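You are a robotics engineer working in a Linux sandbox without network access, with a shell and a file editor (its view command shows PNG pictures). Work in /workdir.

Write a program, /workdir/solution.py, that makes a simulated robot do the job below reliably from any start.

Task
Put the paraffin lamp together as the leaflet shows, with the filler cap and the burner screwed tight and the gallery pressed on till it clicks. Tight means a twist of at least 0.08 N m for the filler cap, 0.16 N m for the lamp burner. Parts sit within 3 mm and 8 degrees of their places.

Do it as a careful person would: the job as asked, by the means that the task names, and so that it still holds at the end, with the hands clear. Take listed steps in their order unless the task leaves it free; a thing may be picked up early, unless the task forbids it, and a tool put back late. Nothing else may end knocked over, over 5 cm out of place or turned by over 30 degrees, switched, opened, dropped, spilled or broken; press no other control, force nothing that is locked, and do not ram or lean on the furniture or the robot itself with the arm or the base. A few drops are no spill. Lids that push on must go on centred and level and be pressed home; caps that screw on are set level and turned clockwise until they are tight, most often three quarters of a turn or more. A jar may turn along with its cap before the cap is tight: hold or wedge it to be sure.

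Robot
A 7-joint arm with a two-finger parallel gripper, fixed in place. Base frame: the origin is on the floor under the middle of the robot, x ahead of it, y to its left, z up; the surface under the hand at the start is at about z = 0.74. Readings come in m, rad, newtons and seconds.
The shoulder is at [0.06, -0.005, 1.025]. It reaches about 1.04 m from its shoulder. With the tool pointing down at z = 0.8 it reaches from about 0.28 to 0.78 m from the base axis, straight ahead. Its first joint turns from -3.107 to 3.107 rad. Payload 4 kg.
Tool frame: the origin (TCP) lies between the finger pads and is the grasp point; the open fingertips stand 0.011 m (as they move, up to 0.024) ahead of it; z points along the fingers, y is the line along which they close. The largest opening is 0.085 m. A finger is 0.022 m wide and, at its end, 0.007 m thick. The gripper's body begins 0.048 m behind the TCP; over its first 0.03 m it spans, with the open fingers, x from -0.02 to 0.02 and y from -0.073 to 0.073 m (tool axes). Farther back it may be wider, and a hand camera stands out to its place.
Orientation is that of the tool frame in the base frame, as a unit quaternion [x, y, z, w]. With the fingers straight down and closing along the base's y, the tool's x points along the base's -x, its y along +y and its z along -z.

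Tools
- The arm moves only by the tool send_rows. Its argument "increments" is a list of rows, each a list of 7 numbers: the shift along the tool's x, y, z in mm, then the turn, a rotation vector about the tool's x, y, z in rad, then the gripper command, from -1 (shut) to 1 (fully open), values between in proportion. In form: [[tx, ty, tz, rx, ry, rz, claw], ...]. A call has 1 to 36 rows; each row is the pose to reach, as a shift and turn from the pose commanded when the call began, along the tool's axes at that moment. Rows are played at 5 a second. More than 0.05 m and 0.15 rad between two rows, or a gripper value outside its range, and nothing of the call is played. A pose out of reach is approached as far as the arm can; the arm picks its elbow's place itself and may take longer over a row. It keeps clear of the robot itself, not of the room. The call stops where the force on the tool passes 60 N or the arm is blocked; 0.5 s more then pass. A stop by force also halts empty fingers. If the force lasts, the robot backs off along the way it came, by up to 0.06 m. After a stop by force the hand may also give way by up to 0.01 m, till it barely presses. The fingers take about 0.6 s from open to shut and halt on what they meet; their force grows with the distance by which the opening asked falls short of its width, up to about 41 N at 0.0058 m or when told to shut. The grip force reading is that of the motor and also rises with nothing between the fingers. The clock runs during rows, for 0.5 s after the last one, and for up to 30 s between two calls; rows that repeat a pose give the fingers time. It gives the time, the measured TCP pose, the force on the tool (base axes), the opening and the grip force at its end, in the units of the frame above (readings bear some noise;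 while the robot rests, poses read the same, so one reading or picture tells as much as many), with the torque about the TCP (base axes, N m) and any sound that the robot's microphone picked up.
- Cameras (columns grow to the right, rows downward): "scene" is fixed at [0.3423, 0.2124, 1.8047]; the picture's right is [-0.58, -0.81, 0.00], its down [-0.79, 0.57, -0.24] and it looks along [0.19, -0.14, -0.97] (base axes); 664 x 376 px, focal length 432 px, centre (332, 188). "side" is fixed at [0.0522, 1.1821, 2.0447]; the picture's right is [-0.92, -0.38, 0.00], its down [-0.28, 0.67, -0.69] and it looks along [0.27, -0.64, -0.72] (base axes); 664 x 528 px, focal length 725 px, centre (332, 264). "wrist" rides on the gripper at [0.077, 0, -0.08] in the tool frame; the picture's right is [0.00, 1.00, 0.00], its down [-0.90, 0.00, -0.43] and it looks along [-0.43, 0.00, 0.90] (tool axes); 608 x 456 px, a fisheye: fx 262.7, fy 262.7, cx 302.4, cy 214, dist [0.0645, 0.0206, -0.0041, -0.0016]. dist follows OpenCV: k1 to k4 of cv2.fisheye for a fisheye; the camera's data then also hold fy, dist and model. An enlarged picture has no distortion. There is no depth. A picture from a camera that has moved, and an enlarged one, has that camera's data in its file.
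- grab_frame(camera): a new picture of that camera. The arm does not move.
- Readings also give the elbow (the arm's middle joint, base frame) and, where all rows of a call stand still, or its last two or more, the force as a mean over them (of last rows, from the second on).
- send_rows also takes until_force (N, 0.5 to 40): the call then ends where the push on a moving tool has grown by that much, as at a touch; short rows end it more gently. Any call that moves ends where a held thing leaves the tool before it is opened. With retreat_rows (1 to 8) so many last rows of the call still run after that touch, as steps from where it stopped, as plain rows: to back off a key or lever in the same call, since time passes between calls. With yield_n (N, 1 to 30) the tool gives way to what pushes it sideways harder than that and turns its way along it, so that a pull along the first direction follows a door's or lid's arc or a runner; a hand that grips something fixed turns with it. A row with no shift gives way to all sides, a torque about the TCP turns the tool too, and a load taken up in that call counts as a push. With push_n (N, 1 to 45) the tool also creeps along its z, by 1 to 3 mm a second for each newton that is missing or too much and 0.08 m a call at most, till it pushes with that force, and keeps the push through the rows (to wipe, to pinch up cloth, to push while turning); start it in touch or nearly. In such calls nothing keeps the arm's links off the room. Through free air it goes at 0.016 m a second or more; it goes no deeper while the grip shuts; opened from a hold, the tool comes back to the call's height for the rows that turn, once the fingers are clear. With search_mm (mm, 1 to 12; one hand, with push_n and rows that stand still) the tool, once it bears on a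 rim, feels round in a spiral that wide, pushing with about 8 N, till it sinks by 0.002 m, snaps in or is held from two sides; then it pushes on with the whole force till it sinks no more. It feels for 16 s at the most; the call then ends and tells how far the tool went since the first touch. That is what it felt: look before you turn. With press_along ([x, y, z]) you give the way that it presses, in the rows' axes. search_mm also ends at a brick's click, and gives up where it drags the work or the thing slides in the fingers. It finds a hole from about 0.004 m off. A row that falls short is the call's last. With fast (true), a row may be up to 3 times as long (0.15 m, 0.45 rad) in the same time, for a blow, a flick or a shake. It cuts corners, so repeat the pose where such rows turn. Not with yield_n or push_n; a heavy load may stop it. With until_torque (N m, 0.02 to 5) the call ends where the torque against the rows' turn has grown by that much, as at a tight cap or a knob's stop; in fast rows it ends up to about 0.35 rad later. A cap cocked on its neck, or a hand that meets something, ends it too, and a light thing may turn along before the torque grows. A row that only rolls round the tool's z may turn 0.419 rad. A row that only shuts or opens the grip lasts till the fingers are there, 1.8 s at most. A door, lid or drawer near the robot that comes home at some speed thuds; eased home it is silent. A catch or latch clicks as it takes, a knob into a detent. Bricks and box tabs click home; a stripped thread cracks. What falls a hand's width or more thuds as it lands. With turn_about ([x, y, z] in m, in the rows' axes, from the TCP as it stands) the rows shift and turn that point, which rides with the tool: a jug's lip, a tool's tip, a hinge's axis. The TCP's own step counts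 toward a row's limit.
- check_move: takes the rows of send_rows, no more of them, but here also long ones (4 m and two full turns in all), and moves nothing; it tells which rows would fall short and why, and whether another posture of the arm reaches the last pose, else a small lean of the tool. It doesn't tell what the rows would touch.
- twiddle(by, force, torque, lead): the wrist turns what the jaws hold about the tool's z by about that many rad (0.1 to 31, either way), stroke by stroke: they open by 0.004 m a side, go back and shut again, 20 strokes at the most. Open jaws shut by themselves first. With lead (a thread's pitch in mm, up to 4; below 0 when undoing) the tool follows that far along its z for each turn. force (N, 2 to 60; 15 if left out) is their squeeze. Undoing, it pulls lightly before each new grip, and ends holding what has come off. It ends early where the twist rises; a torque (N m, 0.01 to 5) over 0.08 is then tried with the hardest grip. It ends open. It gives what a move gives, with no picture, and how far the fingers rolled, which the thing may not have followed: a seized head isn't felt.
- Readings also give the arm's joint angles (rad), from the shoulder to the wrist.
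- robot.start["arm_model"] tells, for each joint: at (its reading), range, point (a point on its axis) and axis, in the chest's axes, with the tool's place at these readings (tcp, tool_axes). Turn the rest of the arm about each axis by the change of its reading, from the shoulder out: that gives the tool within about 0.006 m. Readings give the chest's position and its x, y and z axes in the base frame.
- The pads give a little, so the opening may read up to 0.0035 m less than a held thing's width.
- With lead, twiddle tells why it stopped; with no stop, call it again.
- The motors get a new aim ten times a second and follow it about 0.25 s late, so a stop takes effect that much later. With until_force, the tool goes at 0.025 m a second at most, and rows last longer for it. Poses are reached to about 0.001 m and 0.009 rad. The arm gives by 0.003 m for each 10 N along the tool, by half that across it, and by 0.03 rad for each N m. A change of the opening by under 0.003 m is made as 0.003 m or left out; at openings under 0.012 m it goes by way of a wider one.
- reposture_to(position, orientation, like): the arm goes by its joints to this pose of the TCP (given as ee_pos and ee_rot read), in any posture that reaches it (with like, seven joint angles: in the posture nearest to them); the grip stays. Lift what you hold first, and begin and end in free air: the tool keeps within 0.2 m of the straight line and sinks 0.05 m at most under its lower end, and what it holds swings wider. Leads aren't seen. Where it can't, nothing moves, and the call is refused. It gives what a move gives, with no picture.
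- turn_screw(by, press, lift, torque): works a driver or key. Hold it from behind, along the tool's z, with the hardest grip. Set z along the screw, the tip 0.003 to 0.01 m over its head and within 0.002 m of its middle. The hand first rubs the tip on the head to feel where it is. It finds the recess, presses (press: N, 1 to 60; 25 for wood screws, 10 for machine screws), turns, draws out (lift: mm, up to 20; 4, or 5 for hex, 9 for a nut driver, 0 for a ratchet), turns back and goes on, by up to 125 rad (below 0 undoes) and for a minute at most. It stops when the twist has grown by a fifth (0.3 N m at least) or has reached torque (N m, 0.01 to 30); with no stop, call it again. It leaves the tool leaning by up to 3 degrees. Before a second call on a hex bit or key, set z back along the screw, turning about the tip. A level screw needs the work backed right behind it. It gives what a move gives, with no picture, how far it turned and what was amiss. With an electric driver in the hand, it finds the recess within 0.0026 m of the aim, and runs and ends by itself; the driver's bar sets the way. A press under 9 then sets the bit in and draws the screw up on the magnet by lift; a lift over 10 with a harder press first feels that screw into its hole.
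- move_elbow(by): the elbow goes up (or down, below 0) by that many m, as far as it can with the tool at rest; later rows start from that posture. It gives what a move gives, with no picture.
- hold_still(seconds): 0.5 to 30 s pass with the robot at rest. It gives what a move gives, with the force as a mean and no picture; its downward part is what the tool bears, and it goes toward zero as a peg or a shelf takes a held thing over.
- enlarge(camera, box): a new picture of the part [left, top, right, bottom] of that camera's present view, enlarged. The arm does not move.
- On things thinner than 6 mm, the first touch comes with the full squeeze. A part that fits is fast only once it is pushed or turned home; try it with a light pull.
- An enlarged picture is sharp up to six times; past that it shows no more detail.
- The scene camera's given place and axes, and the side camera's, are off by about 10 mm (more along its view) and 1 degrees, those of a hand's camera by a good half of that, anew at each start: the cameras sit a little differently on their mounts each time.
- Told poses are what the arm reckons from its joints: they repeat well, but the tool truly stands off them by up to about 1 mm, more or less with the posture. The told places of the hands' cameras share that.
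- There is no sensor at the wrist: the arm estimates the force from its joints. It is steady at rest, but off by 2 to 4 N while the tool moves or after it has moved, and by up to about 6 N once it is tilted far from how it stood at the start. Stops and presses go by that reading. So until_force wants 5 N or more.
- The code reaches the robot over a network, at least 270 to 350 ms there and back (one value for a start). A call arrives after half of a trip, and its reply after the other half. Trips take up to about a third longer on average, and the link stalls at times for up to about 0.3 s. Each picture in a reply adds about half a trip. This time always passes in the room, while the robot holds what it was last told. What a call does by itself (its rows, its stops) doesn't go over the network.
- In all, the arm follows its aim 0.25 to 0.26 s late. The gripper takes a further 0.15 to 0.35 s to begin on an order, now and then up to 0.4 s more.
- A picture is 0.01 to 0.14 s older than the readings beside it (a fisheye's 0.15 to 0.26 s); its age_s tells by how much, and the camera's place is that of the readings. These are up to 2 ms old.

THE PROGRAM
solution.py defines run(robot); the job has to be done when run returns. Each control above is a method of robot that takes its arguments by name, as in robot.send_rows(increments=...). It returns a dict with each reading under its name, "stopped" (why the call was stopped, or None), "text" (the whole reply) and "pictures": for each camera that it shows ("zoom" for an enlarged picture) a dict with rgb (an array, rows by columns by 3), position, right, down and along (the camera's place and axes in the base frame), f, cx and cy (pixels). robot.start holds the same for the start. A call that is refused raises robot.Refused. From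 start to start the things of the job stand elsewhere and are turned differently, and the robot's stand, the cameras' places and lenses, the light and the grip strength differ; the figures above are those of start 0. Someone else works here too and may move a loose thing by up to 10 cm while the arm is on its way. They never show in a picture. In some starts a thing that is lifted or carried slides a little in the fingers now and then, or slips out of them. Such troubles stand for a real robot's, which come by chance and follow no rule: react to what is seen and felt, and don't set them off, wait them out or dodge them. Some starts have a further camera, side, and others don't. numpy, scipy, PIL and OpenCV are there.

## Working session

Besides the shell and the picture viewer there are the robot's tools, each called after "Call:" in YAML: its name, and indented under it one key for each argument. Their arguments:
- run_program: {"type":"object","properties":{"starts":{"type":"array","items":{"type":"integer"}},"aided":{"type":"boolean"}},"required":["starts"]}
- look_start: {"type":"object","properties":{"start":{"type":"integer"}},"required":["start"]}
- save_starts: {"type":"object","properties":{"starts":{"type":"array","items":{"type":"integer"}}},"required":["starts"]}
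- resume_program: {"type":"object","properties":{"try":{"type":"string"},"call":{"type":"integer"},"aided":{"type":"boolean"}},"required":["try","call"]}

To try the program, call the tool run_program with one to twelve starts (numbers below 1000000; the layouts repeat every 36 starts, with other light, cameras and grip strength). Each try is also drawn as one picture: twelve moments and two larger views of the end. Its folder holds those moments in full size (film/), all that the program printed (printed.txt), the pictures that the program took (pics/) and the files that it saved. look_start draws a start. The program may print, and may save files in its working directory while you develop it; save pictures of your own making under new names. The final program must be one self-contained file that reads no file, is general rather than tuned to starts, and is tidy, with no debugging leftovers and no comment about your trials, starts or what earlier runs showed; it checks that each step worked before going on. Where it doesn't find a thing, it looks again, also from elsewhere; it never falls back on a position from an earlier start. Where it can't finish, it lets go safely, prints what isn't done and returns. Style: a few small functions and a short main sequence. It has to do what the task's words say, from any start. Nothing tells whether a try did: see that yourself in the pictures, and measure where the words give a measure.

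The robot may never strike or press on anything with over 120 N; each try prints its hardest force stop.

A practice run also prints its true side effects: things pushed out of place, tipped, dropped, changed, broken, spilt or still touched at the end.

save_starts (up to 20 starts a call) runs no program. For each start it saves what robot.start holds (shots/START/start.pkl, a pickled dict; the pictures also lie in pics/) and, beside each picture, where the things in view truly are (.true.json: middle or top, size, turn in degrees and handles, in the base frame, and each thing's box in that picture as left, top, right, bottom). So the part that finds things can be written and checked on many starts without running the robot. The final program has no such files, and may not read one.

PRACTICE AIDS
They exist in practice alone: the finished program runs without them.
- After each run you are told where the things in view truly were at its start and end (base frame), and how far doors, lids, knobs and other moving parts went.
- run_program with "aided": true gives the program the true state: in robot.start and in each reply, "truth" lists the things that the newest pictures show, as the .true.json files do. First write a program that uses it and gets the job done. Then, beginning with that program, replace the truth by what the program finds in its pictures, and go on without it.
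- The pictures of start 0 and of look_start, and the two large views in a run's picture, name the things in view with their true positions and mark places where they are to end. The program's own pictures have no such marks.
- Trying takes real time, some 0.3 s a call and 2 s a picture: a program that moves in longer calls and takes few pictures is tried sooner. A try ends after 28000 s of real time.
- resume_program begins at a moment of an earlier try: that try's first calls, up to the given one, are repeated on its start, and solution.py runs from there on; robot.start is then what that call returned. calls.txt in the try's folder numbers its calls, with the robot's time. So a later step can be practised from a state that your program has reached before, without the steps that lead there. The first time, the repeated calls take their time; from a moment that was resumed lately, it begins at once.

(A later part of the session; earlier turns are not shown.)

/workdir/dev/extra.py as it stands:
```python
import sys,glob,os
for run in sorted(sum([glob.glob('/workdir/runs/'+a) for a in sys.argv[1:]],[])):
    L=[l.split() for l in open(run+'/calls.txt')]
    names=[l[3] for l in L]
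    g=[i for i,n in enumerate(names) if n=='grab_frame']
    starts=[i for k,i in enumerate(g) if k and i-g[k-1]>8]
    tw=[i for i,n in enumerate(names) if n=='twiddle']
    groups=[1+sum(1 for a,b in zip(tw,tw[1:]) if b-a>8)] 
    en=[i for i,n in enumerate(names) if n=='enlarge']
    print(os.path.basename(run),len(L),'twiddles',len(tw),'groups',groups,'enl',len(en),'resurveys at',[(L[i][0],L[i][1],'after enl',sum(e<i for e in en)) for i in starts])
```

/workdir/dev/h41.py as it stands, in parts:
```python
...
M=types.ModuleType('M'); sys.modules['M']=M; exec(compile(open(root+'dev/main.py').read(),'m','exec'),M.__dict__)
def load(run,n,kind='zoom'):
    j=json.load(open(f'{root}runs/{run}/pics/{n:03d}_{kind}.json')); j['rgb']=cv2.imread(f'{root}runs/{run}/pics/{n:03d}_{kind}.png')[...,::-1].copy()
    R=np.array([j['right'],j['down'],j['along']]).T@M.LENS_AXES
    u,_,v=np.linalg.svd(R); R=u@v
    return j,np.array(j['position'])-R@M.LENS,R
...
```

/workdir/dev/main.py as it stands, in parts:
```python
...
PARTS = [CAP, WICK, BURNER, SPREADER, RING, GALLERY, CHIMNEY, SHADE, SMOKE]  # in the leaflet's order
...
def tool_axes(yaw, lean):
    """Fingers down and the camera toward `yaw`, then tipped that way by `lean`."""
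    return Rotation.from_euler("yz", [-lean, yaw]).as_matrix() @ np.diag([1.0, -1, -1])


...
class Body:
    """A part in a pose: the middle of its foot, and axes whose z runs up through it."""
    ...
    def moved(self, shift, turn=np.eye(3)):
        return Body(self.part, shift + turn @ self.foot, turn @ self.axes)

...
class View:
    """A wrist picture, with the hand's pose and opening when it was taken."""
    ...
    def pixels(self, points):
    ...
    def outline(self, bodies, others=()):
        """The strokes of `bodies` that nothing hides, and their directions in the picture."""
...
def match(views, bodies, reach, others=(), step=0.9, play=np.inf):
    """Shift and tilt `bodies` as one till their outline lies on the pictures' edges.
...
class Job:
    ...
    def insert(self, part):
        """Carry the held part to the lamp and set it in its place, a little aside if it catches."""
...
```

```bash
cd /workdir && ls runs/054_start50039 runs/054_start50039/pics | head -150 | tr '\n' ' '; echo; cat runs/054_start50039/printed.txt; awk '{print $1,$2,$4}' runs/054_start50039/calls.txt | sed -n 60,507p | awk '{s=$3; if (s=="send_rows") s="m"; if (s=="hold_still") s="h"; if (s=="enlarge") {n++; s="E" n}; if (s=="twiddle") s="T"; printf "%s ", s}'
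```

```text
runs/054_start50039: calls.txt film film.png pics printed.txt solution.py  runs/054_start50039/pics: 000_scene.json 000_scene.png 000_side.json 000_side.png 000_wrist.json 000_wrist.png 006_wrist.json 006_wrist.png 010_wrist.json 010_wrist.png 013_wrist.json 013_wrist.png 017_wrist.json 017_wrist.png 021_wrist.json 021_wrist.png 025_wrist.json 025_wrist.png 028_wrist.json 028_wrist.png 032_wrist.json 032_wrist.png 036_wrist.json 036_wrist.png 039_wrist.json 039_wrist.png 043_wrist.json 043_wrist.png 047_wrist.json 047_wrist.png 050_wrist.json 050_wrist.png 054_wrist.json 054_wrist.png 058_zoom.json 058_zoom.png 062_zoom.json 062_zoom.png 066_zoom.json 066_zoom.png 070_zoom.json 070_zoom.png 074_zoom.json 074_zoom.png 078_zoom.json 078_zoom.png 081_zoom.json 081_zoom.png 086_zoom.json 086_zoom.png 092_zoom.json 092_zoom.png 095_zoom.json 095_zoom.png 103_zoom.json 103_zoom.png 105_zoom.json 105_zoom.png 112_zoom.json 112_zoom.png 116_zoom.json 116_zoom.png 154_zoom.json 154_zoom.png 160_zoom.json 160_zoom.png 165_zoom.json 165_zoom.png 168_zoom.json 168_zoom.png 176_zoom.json 176_zoom.png 178_zoom.json 178_zoom.png 182_zoom.json 182_zoom.png 188_zoom.json 188_zoom.png 190_zoom.json 190_zoom.png 196_zoom.json 196_zoom.png 201_zoom.json 201_zoom.png 206_zoom.json 206_zoom.png 211_zoom.json 211_zoom.png 214_zoom.json 214_zoom.png 222_zoom.json 222_zoom.png 224_zoom.json 224_zoom.png 230_zoom.json 230_zoom.png 234_zoom.json 234_zoom.png 264_zoom.json 264_zoom.png 269_zoom.json 269_zoom.png 275_zoom.json 275_zoom.png 278_zoom.json 278_zoom.png 285_zoom.json 285_zoom.png 287_zoom.json 287_zoom.png 292_zoom.json 292_zoom.png 296_zoom.json 296_zoom.png 301_zoom.json 301_zoom.png 306_zoom.json 306_zoom.png 309_zoom.json 309_zoom.png 316_zoom.json 316_zoom.png 318_zoom.json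 318_zoom.png 324_zoom.json 324_zoom.png 328_zoom.json 328_zoom.png 333_zoom.json 333_zoom.png 338_zoom.json 338_zoom.png 341_zoom.json 341_zoom.png 349_zoom.json 349_zoom.png 351_zoom.json 351_zoom.png 356_zoom.json 356_zoom.png 360_zoom.json 
The lamp is assembled.
m h E1 m h E2 m m h E3 m m m h E4 m h E5 m m m m m h E6 h E7 m m m h E8 m m h E9 m m m m T m T m T m T m T m T m T m T m T m T m m m m m h E10 m m m h E11 m m m h E12 m h E13 m m m m m h E14 h E15 m m h E16 m m m h E17 h E18 m m m m h E19 m m h E20 m m m h E21 m m m h E22 m h E23 m m m m m h E24 h E25 m m m h E26 m m h E27 m m m m T m T m T m T m T m T m T m T m m m m m h E28 m m m h E29 m m m h E30 m h E31 m m m m m h E32 h E33 m m m h E34 m m h E35 m m h E36 m m m h E37 m h E38 m m m m m h E39 h E40 m m m h E41 m m h E42 m m m h E43 m m m h E44 m h E45 m m m m m h E46 h E47 m m m h E48 m m h E49 m m m m m m m m h E50 m m m h E51 m m m h E52 m h E53 m m m m h E54 h E55 m m h E56 m m h E57 h E58 m m h E59 m m h E60 h E61 m m h E62 m m h E63 h E64 m m h E65 m m h E66 h E67 m m h E68 m m h E69 h E70 m m h E71 m m m m m h E72 m m m m m h E73 m m m h E74 m h E75 m m m m h E76 h E77 m m m h E78 m m h E79 m m h E80 m m m h E81 m h E82 m m m m h E83 h E84 m m m m m h E85 m m h E86 m m m h E87 m m m h E88 m h E89 m m m m h E90 h E91 h E92 m m m h E93 m m h E94 m m m 
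```

```bash
cd /workdir && cat dev/h41.py; echo ------; cat dev/h41b.py; echo -----; head -5 runs/054_start50039/calls.txt
```

```text
import sys,glob,json,os,types,numpy as np,cv2
os.makedirs('/tmp/ct',exist_ok=True); root='/workdir/'; os.chdir('/tmp/ct')
M=types.ModuleType('M'); sys.modules['M']=M; exec(compile(open(root+'dev/main.py').read(),'m','exec'),M.__dict__)
def load(run,n,kind='zoom'):
    j=json.load(open(f'{root}runs/{run}/pics/{n:03d}_{kind}.json')); j['rgb']=cv2.imread(f'{root}runs/{run}/pics/{n:03d}_{kind}.png')[...,::-1].copy()
    R=np.array([j['right'],j['down'],j['along']]).T@M.LENS_AXES
    u,_,v=np.linalg.svd(R); R=u@v
    return j,np.array(j['position'])-R@M.LENS,R
if __name__=='__main__':
  for n in [95,104,106,112,118,120,126,131,133,138,144,146,151,156,158,163,168,171,175,182,190,242,247,250,302,307,310,318,320]:
    j,p,R=load('055_start50041',n)
    print(n,p*1e3,'yaw %.2f lean %.2f'%(np.arctan2(R[0,1],-R[1,1]),np.arctan2(R[2,0],-R[2,2])),'f %.0f'%j['f'])
------
import sys; sys.path.insert(0,'/workdir/dev')
from h41 import *
trim=np.array([-3.27,-5.11,0.03,-1.86,1.53,-9.74])*1e-3
def chain(top,centre_y):
    R0=M.tool_axes(0,0); held=M.Body(M.CAP,np.zeros(3),np.diag([1.,-1,-1])); held.foot=np.array(top)*1e-3-held.axes[:,2]*M.CAP.height
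    tiles=[]
    for n in [104,112,118,126,131,138,144,151,156,163,168,175,182]:
        j,p,R=load('055_start50041',n)
        v=M.View(j,types.SimpleNamespace(p=p,R=R,width=0.0226,trim=trim))
        b,s=M.match([v],[held.moved(p,R)],(4,0.1,12,0.1,10),[],step=1.1,play=(5,5,40,10,10))
        held=b.moved(-p).moved(np.zeros(3),R.T)
        print(n,held.top*1e3,np.degrees(held.axes[:2,2]),'%.2f'%s)
        im=j['rgb'].copy()
        for q in v.pixels(v.outline([b])[0]): cv2.circle(im,tuple(np.int32(q)),2,(0,255,255),-1)
        tiles.append(cv2.resize(im,(380,380),interpolation=cv2.INTER_AREA))
    return tiles
t=chain((-1.65,2.14,16.42),0); print(); chain((-1.0,0.1,16.42),0)
cv2.imwrite('/workdir/v/h41.png',np.vstack([np.hstack(t[:4]),np.hstack(t[4:8])])[...,::-1])
-----
1 1.1 s send_rows
2 10.0 s reposture_to
3 11.4 s send_rows
4 12.7 s hold_still
5 13.0 s grab_frame
```

```bash
cd /workdir && cat > dev/mont.py <<'EOF'
import sys,glob,cv2,numpy as np
run,a,b=sys.argv[1],int(sys.argv[2]),int(sys.argv[3]); cols=int(sys.argv[4]) if len(sys.argv)>4 else 6
S=int(sys.argv[5]) if len(sys.argv)>5 else 300
fs=sorted(glob.glob(f'/workdir/runs/{run}/pics/*zoom.png'))
tiles=[]
for i,f in enumerate(fs,1):
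    if a<=i<=b:
        im=cv2.imread(f); h,w=im.shape[:2]; s=S/max(h,w); im=cv2.resize(im,(int(w*s),int(h*s)),interpolation=cv2.INTER_AREA)
        t=np.zeros((S,S,3),np.uint8); t[:im.shape[0],:im.shape[1]]=im
        cv2.putText(t,f'E{i} c{f.split("/")[-1][:3]}',(4,18),0,0.6,(0,255,255),2); tiles.append(t)
while len(tiles)%cols: tiles.append(np.zeros((S,S,3),np.uint8))
cv2.imwrite('/workdir/v/m.png',np.vstack([np.hstack(tiles[i:i+cols]) for i in range(0,len(tiles),cols)]))
EOF
python3 dev/mont.py 054_start50039 51 79 6 270
```

```text
(no output)
```

View /workdir/v/m.png

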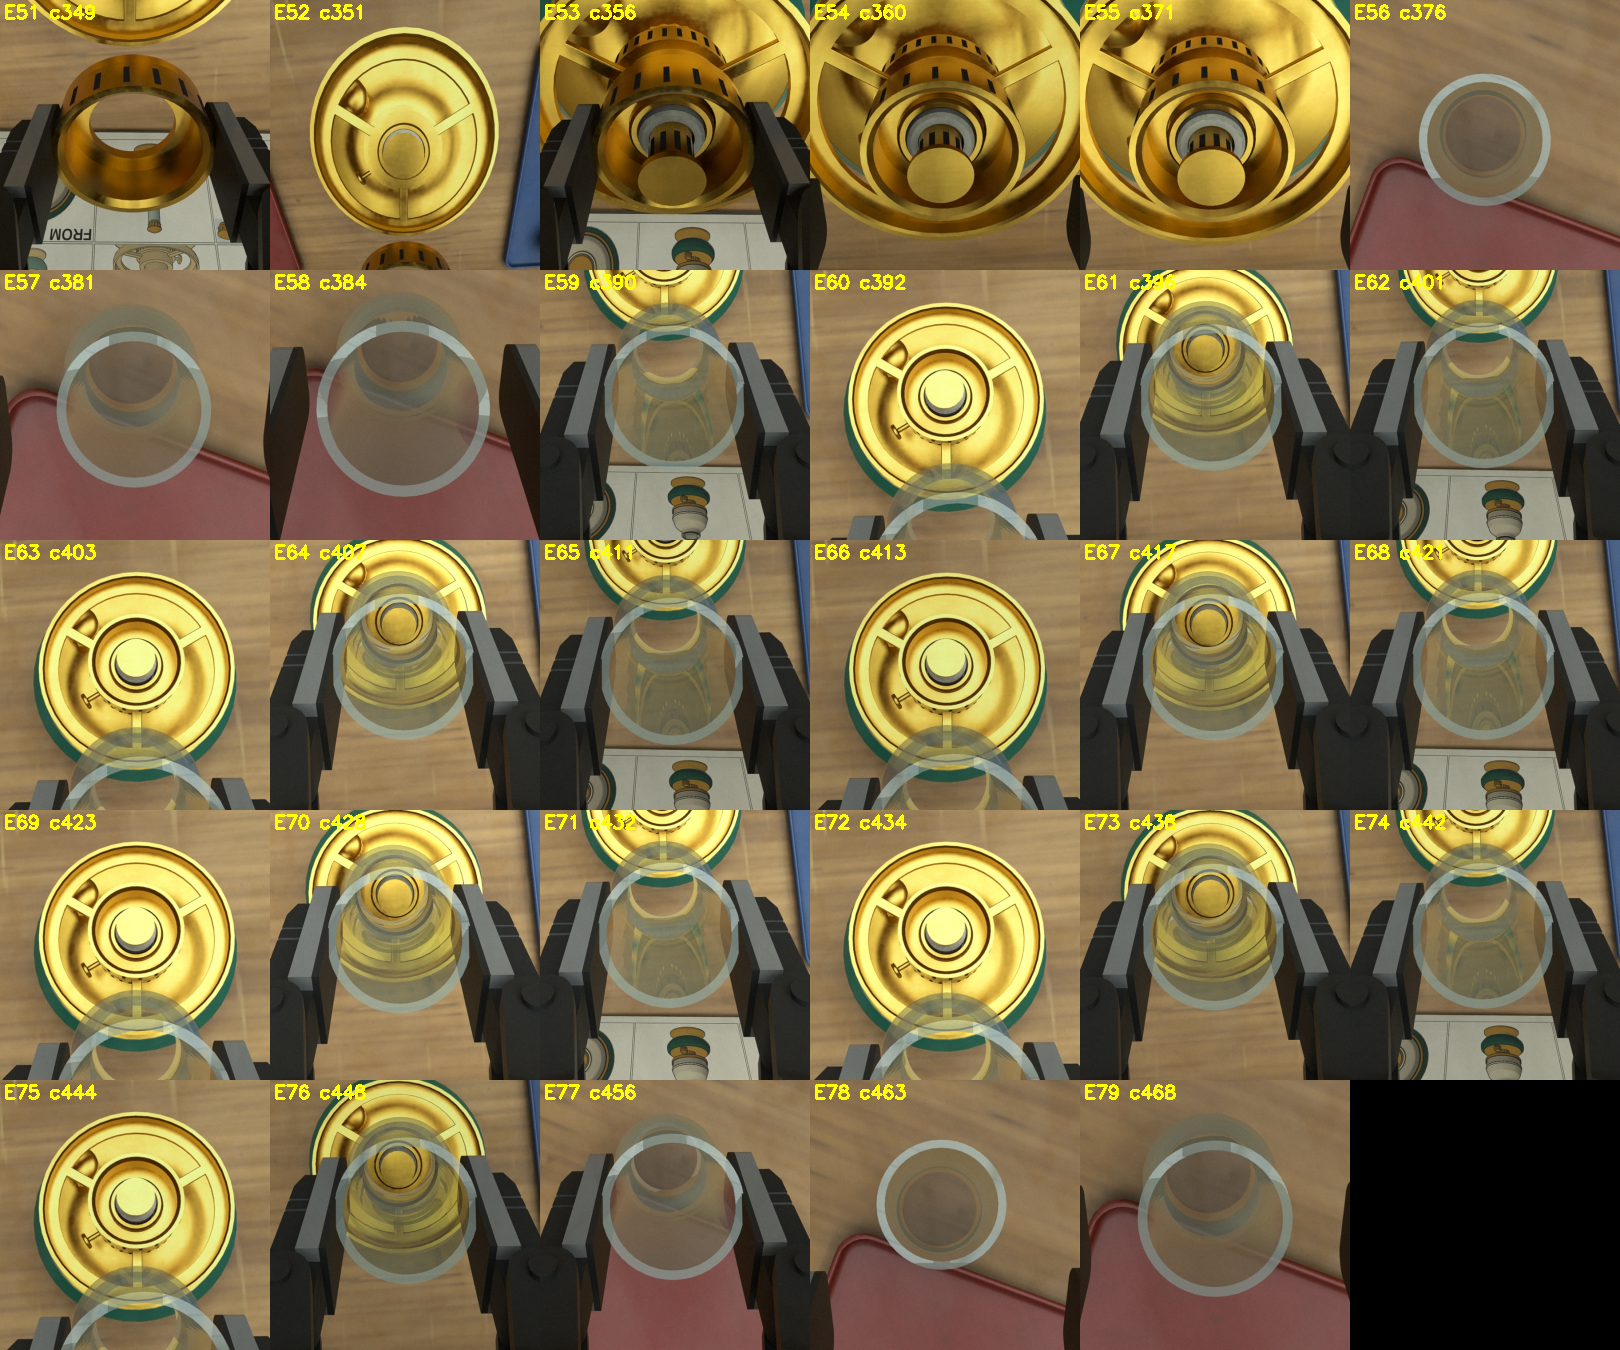

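```bash
cd /workdir && cp dev/main.py solution.py && python3 dev/extra.py '05[012]*' | awk '$2>420'
```

```text
051_start50004 422 twiddles 17 groups [2] enl 77 resurveys at []
051_start50008 463 twiddles 17 groups [2] enl 76 resurveys at [('170', '390.8', 'after enl', 24)]
051_start50010 507 twiddles 17 groups [2] enl 87 resurveys at [('301', '676.0', 'after enl', 50)]
051_start50011 463 twiddles 17 groups [2] enl 76 resurveys at [('390', '842.4', 'after enl', 68)]
051_start50015 463 twiddles 17 groups [2] enl 76 resurveys at [('79', '169.9', 'after enl', 9)]
052_start50009 474 twiddles 17 groups [2] enl 81 resurveys at [('69', '123.0', 'after enl', 7)]
```

Call:
run_program:
  starts: [50039,50010,50029]
  aided: true

```text
start 50039: the program ran to its end; ended at 854 s after 413 calls; force stops 0; side effects: none; picture: runs/059_start50039/film.png
truly, at the start (base frame, m): green lamp fount middle [0.69, -0.04, 0.804], turned 90.0 degrees; wick sleeve middle [0.73, -0.23, 0.771], turned 90.0 degrees; flame spreader middle [0.65, -0.225, 0.765], turned 90.0 degrees; shade ring middle [0.716, 0.184, 0.749], turned 91.0 degrees; glass chimney middle [0.804, 0.305, 0.805], turned -165.0 degrees; white lamp shade middle [0.598, 0.276, 0.787], turned 91.0 degrees; smoke cap middle [0.57, -0.23, 0.759], turned 90.0 degrees; filler cap middle [0.711, -0.305, 0.751], turned 41.0 degrees; lamp burner middle [0.65, -0.345, 0.769], turned 90.0 degrees; chimney gallery middle [0.57, -0.345, 0.754], turned -180.0 degrees; lamp leaflet middle [0.388, -0.09, 0.873], turned 85.0 degrees
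truly, at the end (base frame, m): green lamp fount middle [0.692, -0.038, 0.804], turned 88.0 degrees; wick sleeve middle [0.692, -0.037, 0.843], turned 107.0 degrees; flame spreader middle [0.692, -0.038, 0.869], turned 107.0 degrees; shade ring middle [0.691, -0.038, 0.85], turned 57.0 degrees; glass chimney middle [0.692, -0.038, 0.927], turned 170.0 degrees; white lamp shade middle [0.691, -0.038, 0.891], turned 60.0 degrees; smoke cap middle [0.692, -0.038, 0.998], turned 111.0 degrees; filler cap middle [0.727, -0.005, 0.824], turned 51.0 degrees; lamp burner middle [0.689, -0.033, 0.842], turned -62.0 degrees; chimney gallery middle [0.692, -0.038, 0.867], turned -149.0 degrees; lamp leaflet middle [0.388, -0.09, 0.873], turned 85.0 degrees; blue lamp tray middle [0.65, -0.285, 0.752], turned 90.0 degrees
truly, parts that move: barrel pump handle turns from 0 (shut) to 40 (open) degrees: -0 at the start, -0 to -0 on the way, -0 at the end
The lamp is assembled.

start 50010: the program ran to its end; ended at 961 s after 471 calls; force stops 0; side effects: none; picture: runs/059_start50010/film.png
truly, at the start (base frame, m): green lamp fount middle [0.69, 0.11, 0.804], turned 90.0 degrees; wick sleeve middle [0.725, -0.109, 0.771], turned 89.0 degrees; flame spreader middle [0.645, -0.103, 0.765], turned 89.0 degrees; shade ring middle [0.708, 0.3, 0.749], turned 99.0 degrees; glass chimney middle [0.804, 0.455, 0.805], turned 77.0 degrees; white lamp shade middle [0.579, 0.375, 0.787], turned 99.0 degrees; smoke cap middle [0.565, -0.107, 0.759], turned 89.0 degrees; filler cap middle [0.851, -0.264, 0.747], turned -160.0 degrees; lamp burner middle [0.643, -0.223, 0.769], turned 89.0 degrees; chimney gallery middle [0.563, -0.222, 0.754], turned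 179.0 degrees; lamp leaflet middle [0.376, 0.1, 0.873], turned 93.0 degrees
truly, at the end (base frame, m): green lamp fount middle [0.689, 0.111, 0.804], turned 88.0 degrees; wick sleeve middle [0.689, 0.111, 0.843], turned 109.0 degrees; flame spreader middle [0.69, 0.111, 0.869], turned 110.0 degrees; shade ring middle [0.689, 0.11, 0.85], turned 70.0 degrees; glass chimney middle [0.69, 0.111, 0.927], turned 55.0 degrees; white lamp shade middle [0.69, 0.111, 0.891], turned 73.0 degrees; smoke cap middle [0.69, 0.11, 0.998], turned 111.0 degrees; filler cap middle [0.725, 0.143, 0.824], turned -109.0 degrees; lamp burner middle [0.687, 0.115, 0.842], turned -61.0 degrees; chimney gallery middle [0.689, 0.111, 0.867], turned -148.0 degrees; lamp leaflet middle [0.376, 0.1, 0.873], turned 93.0 degrees; red lamp tray middle [0.643, 0.339, 0.745], turned 99.0 degrees; blue lamp tray middle [0.644, -0.163, 0.752], turned 89.0 degrees
truly, parts that move: barrel pump handle turns from 0 (shut) to 40 (open) degrees: -0 at the start, -0 to -0 on the way, -0 at the end
The lamp is assembled.

start 50029: the program ran to its end; ended at 989 s after 466 calls; force stops 0; side effects: none; picture: runs/059_start50029/film.png
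truly, at the start (base frame, m): green lamp fount middle [0.69, 0.01, 0.804], turned 90.0 degrees; wick sleeve middle [0.73, -0.18, 0.771], turned 90.0 degrees; flame spreader middle [0.65, -0.175, 0.765], turned 90.0 degrees; shade ring middle [0.708, 0.207, 0.749], turned 90.0 degrees; glass chimney middle [0.809, 0.286, 0.805], turned 179.0 degrees; white lamp shade middle [0.592, 0.301, 0.787], turned 90.0 degrees; smoke cap middle [0.57, -0.18, 0.759], turned 90.0 degrees; filler cap middle [0.759, -0.322, 0.751], turned 79.0 degrees; lamp burner middle [0.65, -0.296, 0.769], turned 90.0 degrees; chimney gallery middle [0.57, -0.295, 0.754], turned 180.0 degrees; lamp leaflet middle [0.391, -0.066, 0.873], turned 92.0 degrees; blue lamp tray middle [0.65, -0.235, 0.752], turned 90.0 degrees
truly, at the end (base frame, m): green lamp fount middle [0.689, 0.011, 0.804], turned 87.0 degrees; wick sleeve middle [0.69, 0.012, 0.843], turned 113.0 degrees; flame spreader middle [0.689, 0.011, 0.869], turned 108.0 degrees; shade ring middle [0.689, 0.011, 0.85], turned 121.0 degrees; glass chimney middle [0.689, 0.012, 0.927], turned 159.0 degrees; white lamp shade middle [0.689, 0.012, 0.891], turned 61.0 degrees; smoke cap middle [0.689, 0.011, 0.998], turned 111.0 degrees; filler cap middle [0.725, 0.043, 0.824], turned 61.0 degrees; lamp burner middle [0.686, 0.016, 0.842], turned -63.0 degrees; chimney gallery middle [0.689, 0.011, 0.867], turned -149.0 degrees; lamp leaflet middle [0.391, -0.066, 0.873], turned 92.0 degrees; blue lamp tray middle [0.65, -0.235, 0.752], turned 90.0 degrees; red lamp tray middle [0.65, 0.255, 0.745], turned 90.0 degrees
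truly, parts that move: barrel pump handle turns from 0 (shut) to 40 (open) degrees: -0 at the start, -0 to -0 on the way, -0 at the end
The lamp is assembled.
```

```bash
cd /workdir && grep -m1 trim runs/059_start50039/log.txt; sed -n 372,402p runs/054_start50039/calls.txt; cat > dev/probe.py <<'EOF'
import numpy as np
def run(robot):
    r = robot.grab_frame(camera="wrist")
    print(r["text"][:600])
    t = r.get("truth")
    for x in (t["things"] if isinstance(t, dict) else t or []):
        print(x["name"], x["centre"], x.get("foot_top_z"), x.get("yaw"), x.get("tilt"))
    r = robot.grab_frame(camera="scene")
    t = r.get("truth")
    for x in (t["things"] if isinstance(t, dict) else t or []):
        print('S', x["name"], x["centre"], x.get("foot_top_z"), x.get("yaw"), x.get("tilt"))
EOF
cp dev/probe.py solution.py
```

```text
trim [ -4.86  -2.8    9.06   2.3    3.35 -13.42 689.95 -40.47 739.79] res 0.19 | true [0.69, -0.04, 0.804] foot 0.74 yaw 90.0 tilt 0
372 777.1 s enlarge
373 778.5 s send_rows
374 779.8 s send_rows
375 781.0 s hold_still
376 781.4 s enlarge
377 783.2 s hold_still
378 783.5 s enlarge
379 785.4 s send_rows
380 789.1 s send_rows
381 790.4 s hold_still
382 790.7 s enlarge
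383 792.1 s send_rows
384 793.3 s send_rows
385 794.6 s hold_still
386 794.9 s enlarge
387 796.6 s hold_still
388 797.0 s enlarge
389 798.8 s send_rows
390 802.3 s send_rows
391 803.6 s hold_still
392 803.9 s enlarge
393 805.4 s send_rows
394 806.8 s send_rows
395 808.1 s hold_still
396 808.4 s enlarge
397 810.2 s hold_still
398 810.5 s enlarge
399 812.3 s send_rows
400 815.7 s send_rows
401 817.0 s hold_still
402 817.3 s enlarge
```

Call:
resume_program:
  try: "054_start50039"
  call: 396
  aided: true

```text
start 50039: the program ran to its end; ended at 810 s after 2 calls; force stops 0; side effects: lamp chimney is still touched; picture: runs/060_start50039/film.png
truly, at the start (base frame, m): green lamp fount middle [0.69, -0.04, 0.804], turned 90.0 degrees; wick sleeve middle [0.73, -0.23, 0.771], turned 90.0 degrees; flame spreader middle [0.65, -0.225, 0.765], turned 90.0 degrees; shade ring middle [0.716, 0.184, 0.749], turned 91.0 degrees; glass chimney middle [0.804, 0.305, 0.805], turned -165.0 degrees; white lamp shade middle [0.598, 0.276, 0.787], turned 91.0 degrees; smoke cap middle [0.57, -0.23, 0.759], turned 90.0 degrees; filler cap middle [0.711, -0.305, 0.751], turned 41.0 degrees; lamp burner middle [0.65, -0.345, 0.769], turned 90.0 degrees; chimney gallery middle [0.57, -0.345, 0.754], turned -180.0 degrees; lamp leaflet middle [0.388, -0.09, 0.873], turned 85.0 degrees
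truly, at the end (base frame, m): green lamp fount middle [0.691, -0.039, 0.804], turned 89.0 degrees; wick sleeve middle [0.692, -0.038, 0.843], turned 107.0 degrees; flame spreader middle [0.691, -0.038, 0.869], turned 107.0 degrees; shade ring middle [0.691, -0.039, 0.85], turned 56.0 degrees; glass chimney middle [0.627, -0.033, 0.964], turned 169.0 degrees; white lamp shade middle [0.598, 0.276, 0.787], turned 91.0 degrees; smoke cap middle [0.57, -0.23, 0.759], turned 90.0 degrees; filler cap middle [0.726, -0.005, 0.824], turned 53.0 degrees; lamp burner middle [0.689, -0.034, 0.842], turned -63.0 degrees; chimney gallery middle [0.691, -0.039, 0.867], turned -149.0 degrees; lamp leaflet middle [0.388, -0.09, 0.873], turned 85.0 degrees; blue lamp tray middle [0.65, -0.285, 0.752], turned 90.0 degrees; red lamp tray middle [0.657, 0.231, 0.745], turned 91.0 degrees
taken
green lamp fount [0.691, -0.039, 0.804] [0.74, 0.869] 89.0 0
wick sleeve [0.692, -0.038, 0.843] [0.816, 0.871] 107.0 0
flame spreader [0.691, -0.038, 0.869] [0.851, 0.888] 107.0 0
shade ring [0.691, -0.039, 0.85] [0.845, 0.856] 56.0 0
glass chimney [0.627, -0.033, 0.964] [0.898, 1.029] 169.0 1
white lamp shade [0.598, 0.276, 0.787] [0.744, 0.83] 91.0 0
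smoke cap [0.57, -0.23, 0.759] [0.744, 0.774] 90.0 0
filler cap [0.726, -0.005, 0.824] [0.817, 0.832] 53.0 0
lamp burner [0.689, -0.034, 0.842] [0.817, 0.867] -63.0 0
chimney gallery [0.691, -0.039, 0.867] [0.857, 0.877] -149.0 0
lamp leaflet [0.388, -0.09, 0.873] [0.74, 1.005] 85.0 0
blue lamp tray [0.65, -0.285, 0.752] [0.74, 0.765] 90.0 0
red lamp tray [0.657, 0.231, 0.745] [0.74, 0.751] 91.0 0
S green lamp fount [0.691, -0.039, 0.804] [0.74, 0.869] 89.0 0
S wick sleeve [0.692, -0.038, 0.843] [0.816, 0.871] 107.0 0
S flame spreader [0.691, -0.038, 0.869] [0.851, 0.888] 107.0 0
S shade ring [0.691, -0.039, 0.85] [0.845, 0.856] 56.0 0
S glass chimney [0.627, -0.033, 0.964] [0.898, 1.029] 169.0 1
S white lamp shade [0.598, 0.276, 0.787] [0.744, 0.83] 91.0 0
S smoke cap [0.57, -0.23, 0.759] [0.744, 0.774] 90.0 0
S filler cap [0.726, -0.005, 0.824] [0.817, 0.832] 53.0 0
S lamp burner [0.689, -0.034, 0.842] [0.817, 0.867] -63.0 0
S chimney gallery [0.691, -0.039, 0.867] [0.857, 0.877] -149.0 0
S lamp leaflet [0.388, -0.09, 0.873] [0.74, 1.005] 85.0 0
S blue lamp tray [0.65, -0.285, 0.752] [0.74, 0.765] 90.0 0
S red lamp tray [0.657, 0.231, 0.745] [0.74, 0.751] 91.0 0
```

```bash
cd /workdir && cat > dev/h39.py <<'EOF'
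import sys; sys.path.insert(0,'/workdir/dev')
from h41 import *
np.set_printoptions(precision=2,suppress=True,linewidth=200)
trim=np.array([-4.86,-2.8,9.06,2.3,3.35,-13.42])*1e-3
run='054_start50039'
def view(n,w):
    j,p,R=load(run,n); return M.View(j,types.SimpleNamespace(p=p,R=R,width=w,trim=trim))
v=view(384,0.05)
b,s=M.match([v],[M.Body(M.CHIMNEY,np.array([0.804,0.305,0.74]))],(4,4,0,0,0)); print(b.foot*1e3,s)
yaw=np.arctan2(v.R[0,1],-v.R[1,1]); print('yaw',yaw,'lean',np.arctan2(v.R[2,0],-v.R[2,2]))
held=M.Body(M.CHIMNEY,b.foot-v.p,M.tool_axes(yaw,0)*[1,-1,-1]).moved(np.zeros(3),v.R.T)
print('top',held.top*1e3,'foot',held.foot*1e3)
tiles=[]
lamp=np.array([0.6913,-0.0388,0.7398])
built=[M.Body(M.FOUNT,lamp)]+[M.Body(p,lamp+M.UP*p.seat) for p in M.PARTS[1:6]]
for n in [390,396,401,407,411,417,421,428,432,438,442,448]:
    v=view(n,0.0345)
    b,s=M.match([v],[held.moved(v.p,v.R)],(4,0.1,30,0.1,10),built,step=1.1,play=(5,5,40,10,10))
    held=b.moved(-v.p).moved(np.zeros(3),v.R.T)
    print(n,'p',v.p*1e3,'top',held.top*1e3,'foot',held.foot*1e3,np.degrees(held.axes[:2,2]),'%.2f'%s,'world foot',(b.foot-lamp)*1e3, 'tilt',np.degrees(b.axes[:2,2]))
    im=v.picture['rgb'].copy()
    for q in v.pixels(v.outline([b],built)[0]): cv2.circle(im,tuple(np.int32(q)),1,(255,0,0),-1)
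    tiles.append(cv2.resize(im,(520,520),interpolation=cv2.INTER_AREA))
cv2.imwrite('/workdir/v/m.png',np.vstack([np.hstack(tiles[:3]),np.hstack(tiles[3:6])])[...,::-1])
EOF
python3 dev/h39.py
```

```text
[803.26 303.63 740.  ] 0.7584042650182058
yaw 0.3838118589100284 lean 0.5036390679320142
top [ 7.5  -0.99 -0.  ] foot [-55.24  -0.24 113.85]
390 p [ 618.79  -36.24 1025.37] top [ 7.91 -0.24  0.07] foot [-54.8    0.08 113.94] [27.64 -0.14] 0.81 world foot [-65.57   1.41 159.33] tilt [0.01 0.44]
396 p [ 684.29  -38.75 1002.26] top [ 7.84 -0.24  0.14] foot [-54.81  -0.09 114.05] [27.61 -0.07] 0.89 world foot [  2.34  -0.57 136.27] tilt [-1.09  0.2 ]
401 p [ 618.84  -33.22 1025.37] top [ 7.76 -0.29  0.27] foot [-56.68   0.73 113.17] [28.4  -0.45] 0.75 world foot [-65.28   4.28 159.21] tilt [-0.14  0.52]
407 p [ 684.52  -37.99 1002.3 ] top [ 7.81 -0.29  0.36] foot [-57.61   2.04 112.68] [28.83 -1.03] 0.82 world foot [  1.08  -1.64 136.19] tilt [-0.42  1.  ]
411 p [ 618.22  -34.38 1025.49] top [ 7.75 -0.23  0.41] foot [-58.15   1.21 112.47] [29.04 -0.64] 0.69 world foot [-66.17   2.93 159.27] tilt [-0.01  0.58]
417 p [ 685.1   -38.23 1002.27] top [ 7.69 -0.22  0.51] foot [-58.59   1.05 112.33] [29.21 -0.56] 0.82 world foot [  0.84  -0.79 135.98] tilt [-0.07  0.52]
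421 p [ 617.91  -34.44 1024.92] top [ 7.68 -0.24  0.57] foot [-59.05   1.36 112.13] [29.41 -0.71] 0.68 world foot [-65.57   2.7  158.64] tilt [-0.42  0.66]
428 p [ 682.18  -37.87 1001.7 ] top [ 7.79 -0.2   0.58] foot [-59.06   1.43 112.06] [29.46 -0.72] 0.82 world foot [ -1.26  -0.83 135.48] tilt [-0.4   0.68]
432 p [ 617.9   -33.22 1024.63] top [ 7.74 -0.18  0.62] foot [-59.07   1.43 112.12] [29.45 -0.71] 0.74 world foot [-66.23   3.13 158.32] tilt [-0.1   0.97]
438 p [ 683.62  -36.84 1002.57] top [ 7.97 -0.2   0.55] foot [-58.88   1.74 112.03] [29.46 -0.85] 0.82 world foot [  0.42  -0.49 136.48] tilt [-0.45  0.96]
442 p [ 617.73  -33.93 1024.59] top [ 7.93 -0.19  0.56] foot [-58.95   1.59 112.02] [29.48 -0.79] 0.73 world foot [-67.14   2.6  158.37] tilt [0.3  0.88]
448 p [ 682.83  -39.51 1002.07] top [ 8.01 -0.19  0.51] foot [-59.09   1.94 111.83] [29.58 -0.94] 0.79 world foot [ -1.67  -3.55 135.99] tilt [0.14 1.16]
```

Call:
resume_program:
  try: "054_start50039"
  call: 392
  aided: true

```text
start 50039: the program ran to its end; ended at 805 s after 2 calls; force stops 0; side effects: lamp chimney is still touched; picture: runs/061_start50039/film.png
truly, at the start (base frame, m): green lamp fount middle [0.69, -0.04, 0.804], turned 90.0 degrees; wick sleeve middle [0.73, -0.23, 0.771], turned 90.0 degrees; flame spreader middle [0.65, -0.225, 0.765], turned 90.0 degrees; shade ring middle [0.716, 0.184, 0.749], turned 91.0 degrees; glass chimney middle [0.804, 0.305, 0.805], turned -165.0 degrees; white lamp shade middle [0.598, 0.276, 0.787], turned 91.0 degrees; smoke cap middle [0.57, -0.23, 0.759], turned 90.0 degrees; filler cap middle [0.711, -0.305, 0.751], turned 41.0 degrees; lamp burner middle [0.65, -0.345, 0.769], turned 90.0 degrees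; chimney gallery middle [0.57, -0.345, 0.754], turned -180.0 degrees; lamp leaflet middle [0.388, -0.09, 0.873], turned 85.0 degrees
truly, at the end (base frame, m): green lamp fount middle [0.691, -0.039, 0.804], turned 89.0 degrees; wick sleeve middle [0.692, -0.038, 0.843], turned 107.0 degrees; flame spreader middle [0.691, -0.038, 0.869], turned 107.0 degrees; shade ring middle [0.691, -0.039, 0.85], turned 56.0 degrees; glass chimney middle [0.694, -0.036, 0.941], turned 169.0 degrees; white lamp shade middle [0.598, 0.276, 0.787], turned 91.0 degrees; smoke cap middle [0.57, -0.23, 0.759], turned 90.0 degrees; filler cap middle [0.726, -0.005, 0.824], turned 53.0 degrees; lamp burner middle [0.689, -0.034, 0.842], turned -63.0 degrees; chimney gallery middle [0.691, -0.039, 0.867], turned -149.0 degrees; lamp leaflet middle [0.388, -0.09, 0.873], turned 85.0 degrees; blue lamp tray middle [0.65, -0.285, 0.752], turned 90.0 degrees; red lamp tray middle [0.657, 0.231, 0.745], turned 91.0 degrees
taken
green lamp fount [0.691, -0.039, 0.804] [0.74, 0.869] 89.0 0
wick sleeve [0.692, -0.038, 0.843] [0.816, 0.871] 107.0 0
flame spreader [0.691, -0.038, 0.869] [0.851, 0.888] 107.0 0
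shade ring [0.691, -0.039, 0.85] [0.845, 0.856] 56.0 0
glass chimney [0.694, -0.036, 0.941] [0.876, 1.007] 169.0 2
white lamp shade [0.598, 0.276, 0.787] [0.744, 0.83] 91.0 0
smoke cap [0.57, -0.23, 0.759] [0.744, 0.774] 90.0 0
filler cap [0.726, -0.005, 0.824] [0.817, 0.832] 53.0 0
lamp burner [0.689, -0.034, 0.842] [0.817, 0.867] -63.0 0
chimney gallery [0.691, -0.039, 0.867] [0.857, 0.877] -149.0 0
lamp leaflet [0.388, -0.09, 0.873] [0.74, 1.005] 85.0 0
blue lamp tray [0.65, -0.285, 0.752] [0.74, 0.765] 90.0 0
red lamp tray [0.657, 0.231, 0.745] [0.74, 0.751] 91.0 0
S green lamp fount [0.691, -0.039, 0.804] [0.74, 0.869] 89.0 0
S wick sleeve [0.692, -0.038, 0.843] [0.816, 0.871] 107.0 0
S flame spreader [0.691, -0.038, 0.869] [0.851, 0.888] 107.0 0
S shade ring [0.691, -0.039, 0.85] [0.845, 0.856] 56.0 0
S glass chimney [0.694, -0.036, 0.941] [0.876, 1.007] 169.0 2
S white lamp shade [0.598, 0.276, 0.787] [0.744, 0.83] 91.0 0
S smoke cap [0.57, -0.23, 0.759] [0.744, 0.774] 90.0 0
S filler cap [0.726, -0.005, 0.824] [0.817, 0.832] 53.0 0
S lamp burner [0.689, -0.034, 0.842] [0.817, 0.867] -63.0 0
S chimney gallery [0.691, -0.039, 0.867] [0.857, 0.877] -149.0 0
S lamp leaflet [0.388, -0.09, 0.873] [0.74, 1.005] 85.0 0
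S blue lamp tray [0.65, -0.285, 0.752] [0.74, 0.765] 90.0 0
S red lamp tray [0.657, 0.231, 0.745] [0.74, 0.751] 91.0 0
```

View /workdir/v/m.png

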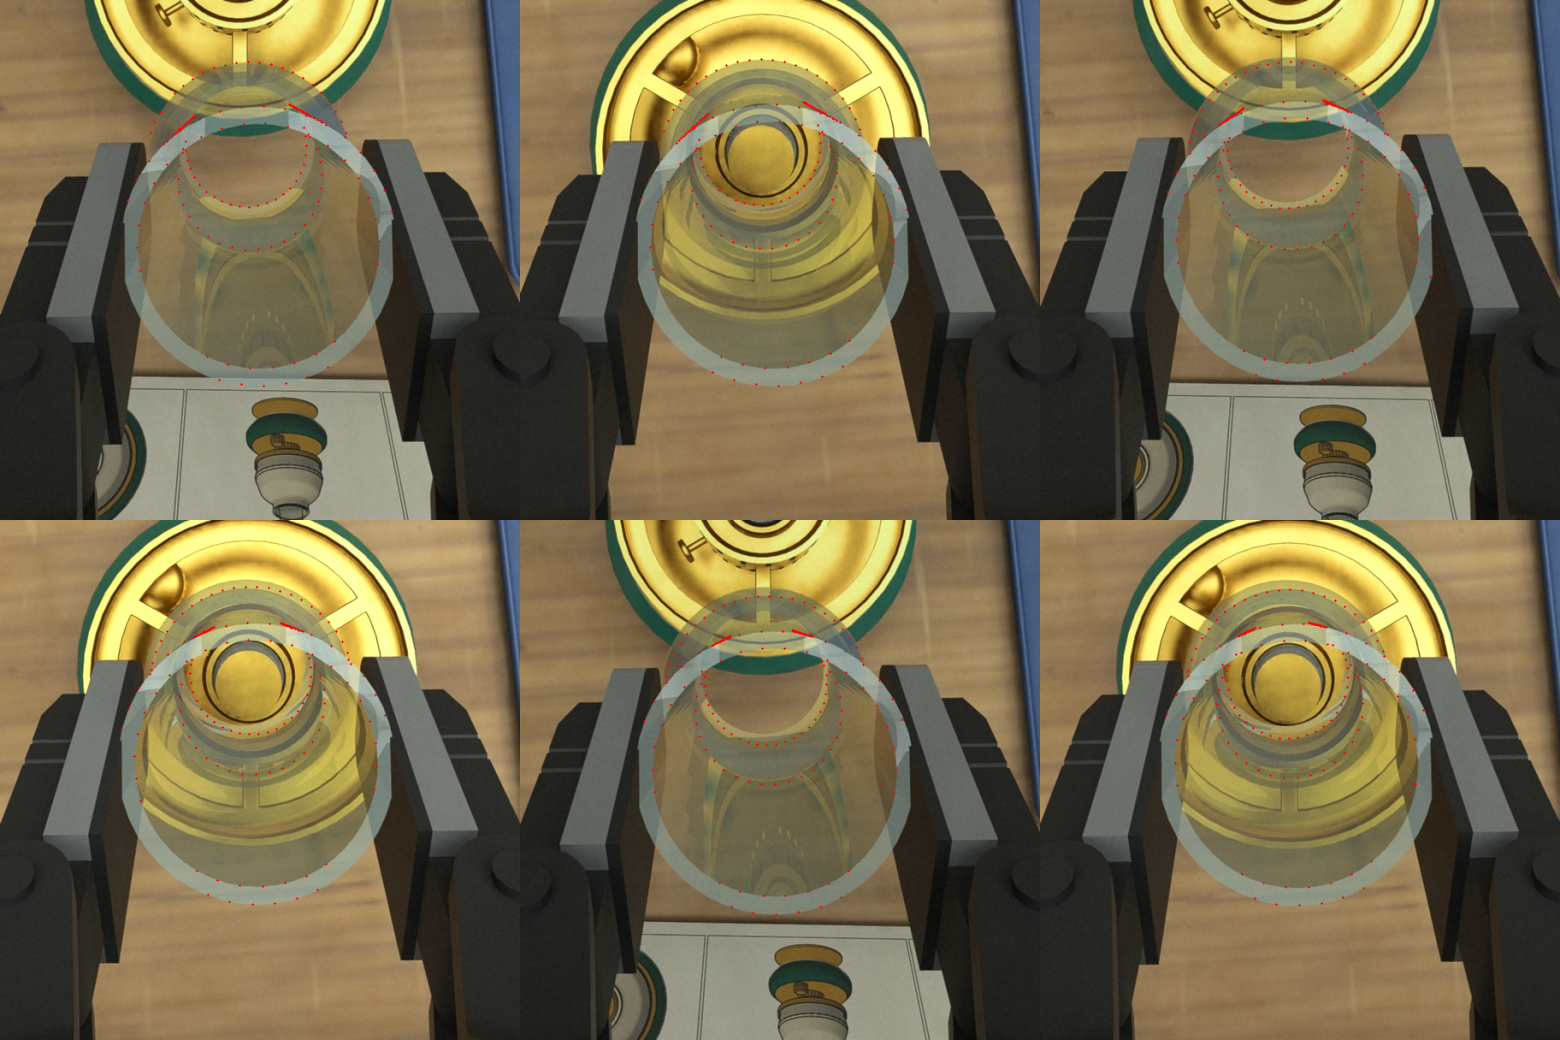

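```bash
cd /workdir && cat >> dev/h39.py <<'EOF'
tiles=[]
for n in [442,438]:
    v=view(n,0.0345)
    b,s=M.match([v],[held.moved(v.p,v.R)],(4,0.1,30,0.1,10),built,step=1.1,play=(5,5,40,10,10))
    im=v.picture['rgb'].copy(); H,W=im.shape[:2]
    im=cv2.resize(im,None,fx=2,fy=2,interpolation=cv2.INTER_CUBIC); raw=im.copy()
    for q in v.pixels(v.outline([b],built)[0]): cv2.circle(im,tuple(np.int32(q*2+0.5)),2,(255,0,0),-1)
    print(H,W)
    crop=np.s_[int(H*0.15):int(H*1.15),int(W*0.45):int(W*1.45)]
    tiles.append(np.hstack([cv2.resize(x[crop],(760,760)) for x in (raw,im)]))
cv2.imwrite('/workdir/v/m.png',np.vstack(tiles)[...,::-1])
EOF
python3 dev/h39.py | tail -2; grep -n -A22 '== glass' runs/059_start50039/log.txt | cut -c1-260
```

```text
608 608
608 608
269:== glass chimney 693.9 50.84
270-   move [691.92 -38.3  928.39] [-0.06  0.  ] err [-0.52  0.1   0.41] rot [0.12 4.   0.46] F [-2.7, -1.4, 0.4] q [-0.05  0.88  0.03  0.87 -0.03  1.4   0.02] w 66.0  
271-   move [778.5  293.43 928.39] [0.39 0.5 ] err [0.7  0.17 0.31] rot [-0.02 -2.31 -3.68] F [-0.6, -0.3, 0.4] q [ 0.37  0.89 -0.05  0.97  0.06  0.78 -0.03] w 66.0  
272-   move [778.5  293.43 922.2 ] [0.39 0.5 ] err [0.7  0.07 0.1 ] rot [ 2.24 -6.32 -1.12] F [-0.3, -1.7, 0.6] q [ 0.36  0.89 -0.05  0.99  0.06  0.76 -0.03] w 66.0  {'until_force': 10}
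273-  over [804.69 304.   739.84] 0.75 | true [0.804, 0.305, 0.805] foot 0.74 yaw -165.0 tilt 0
274-  pose 0.0 0.5 gap 118.63
275-   jaws 50.0 50.0 0.2 [0.1, -1.5, 0.3]
276-   move [798.23 301.37 922.27] [0.39 0.5 ] err [-0.13 -0.17  0.73] rot [ 1.4  -2.03 -1.3 ] F [-0.1, -0.6, -0.2] q [ 0.37  0.95 -0.05  0.86  0.05  0.83 -0.03] w 50.0  
277-   move [798.23 301.37 910.61] [0.39 0.5 ] err [ 0.17 -0.17 -0.21] rot [ 1.4  -2.03 -1.3 ] F [0.9, -1.1, 1.4] q [ 0.37  0.96 -0.05  0.87  0.06  0.8  -0.03] w 50.0  {'until_force': 10}
278-  hover [804.39 304.1  739.93] 0.79
279-   move [797.93 301.46 865.7 ] [0.39 0.5 ] err [ 0.47 -0.56  0.1 ] rot [ 1.03 -0.13 -1.2 ] F [1.8, -1.9, 1.8] q [ 0.37  1.01 -0.04  0.93  0.06  0.7  -0.03] w 50.0  {'until_force': 10}
280-  last [804.29 304.09 739.93] 0.8 y -0.77 | true [0.804, 0.305, 0.805] foot 0.74 yaw -165.0 tilt 0
281-   jaws 0.0 35.5 24.8 [2.3, -1.4, 2.3]
282-   move [798.07 301.32 900.77] [0.39 0.5 ] err [-0.17 -0.42 -2.57] rot [-1.25  1.39 -1.59] F [-0.3, -1.1, -2.7] q [ 0.37  0.98 -0.05  0.89  0.06  0.78 -0.03] w 35.5  
283-   move [ 798.05  301.27 1024.48] [0.39 0.5 ] err [0.35 0.23 0.22] rot [ 1.4  -2.03 -1.3 ] F [0.7, -0.2, -0.2] q [ 0.37  0.92 -0.05  0.6   0.05  1.12 -0.02] w 35.5  
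284-   move [ 619.35  -34.26 1024.48] [-0.06  0.5 ] err [ 0.35 -0.44  1.52] rot [0.46 3.22 2.44] F [0.4, -2.4, 0.9] q [-0.04  0.3   0.04  1.69 -0.03  0.65  0.04] w 35.5  
285-  hold top [ 7.61 -0.15 -0.07] d [-0.08  0.49  0.18] tilt [0.09 0.1  0.05] 0.78 w 35.5 | true [0.627, -0.034, 0.965] foot 0.899 yaw 170.0 tilt 0
286-  lamp [ 0.27 -0.39  0.  ] 0.89 | true [0.692, -0.038, 0.804] foot 0.74 yaw 88.0 tilt 0
287-   move [ 685.01  -38.33 1024.65] [-0.06  0.5 ] err [ 0.99 -0.47  0.05] rot [ 0.31 -3.26  2.44] F [0.7, -0.2, 0.4] q [-0.04  0.45  0.04  1.48 -0.04  0.71  0.04] w 35.5  
288-   move [685.01 -38.33 990.55] [-0.06  0.5 ] err [ 0.19 -0.17  0.25] rot [ 0.37 -1.33  2.43] F [-0.2, -1.1, 1.1] q [-0.04  0.48  0.04  1.55 -0.04  0.61  0.04] w 35.5  {'until_force': 7}
289-   move [685.01 -38.33 984.55] [-0.06  0.5 ] err [0.09 0.23 3.05] rot [-0.19 -3.25  4.38] F [-0.5, -1.2, 3.5] q [-0.04  0.48  0.04  1.55 -0.04  0.6   0.04] w 35.5  {'until_force': 6}
290-  LOWER [0.5  0.24 0.08] False
291-  hold top [ 7.57 -0.19  0.12] d [-0.04 -0.04  0.2 ] tilt [ 0.85 -0.31  0.48] 0.83 w 35.5 | true [0.692, -0.038, 0.927] foot 0.861 yaw 170.0 tilt 0
```

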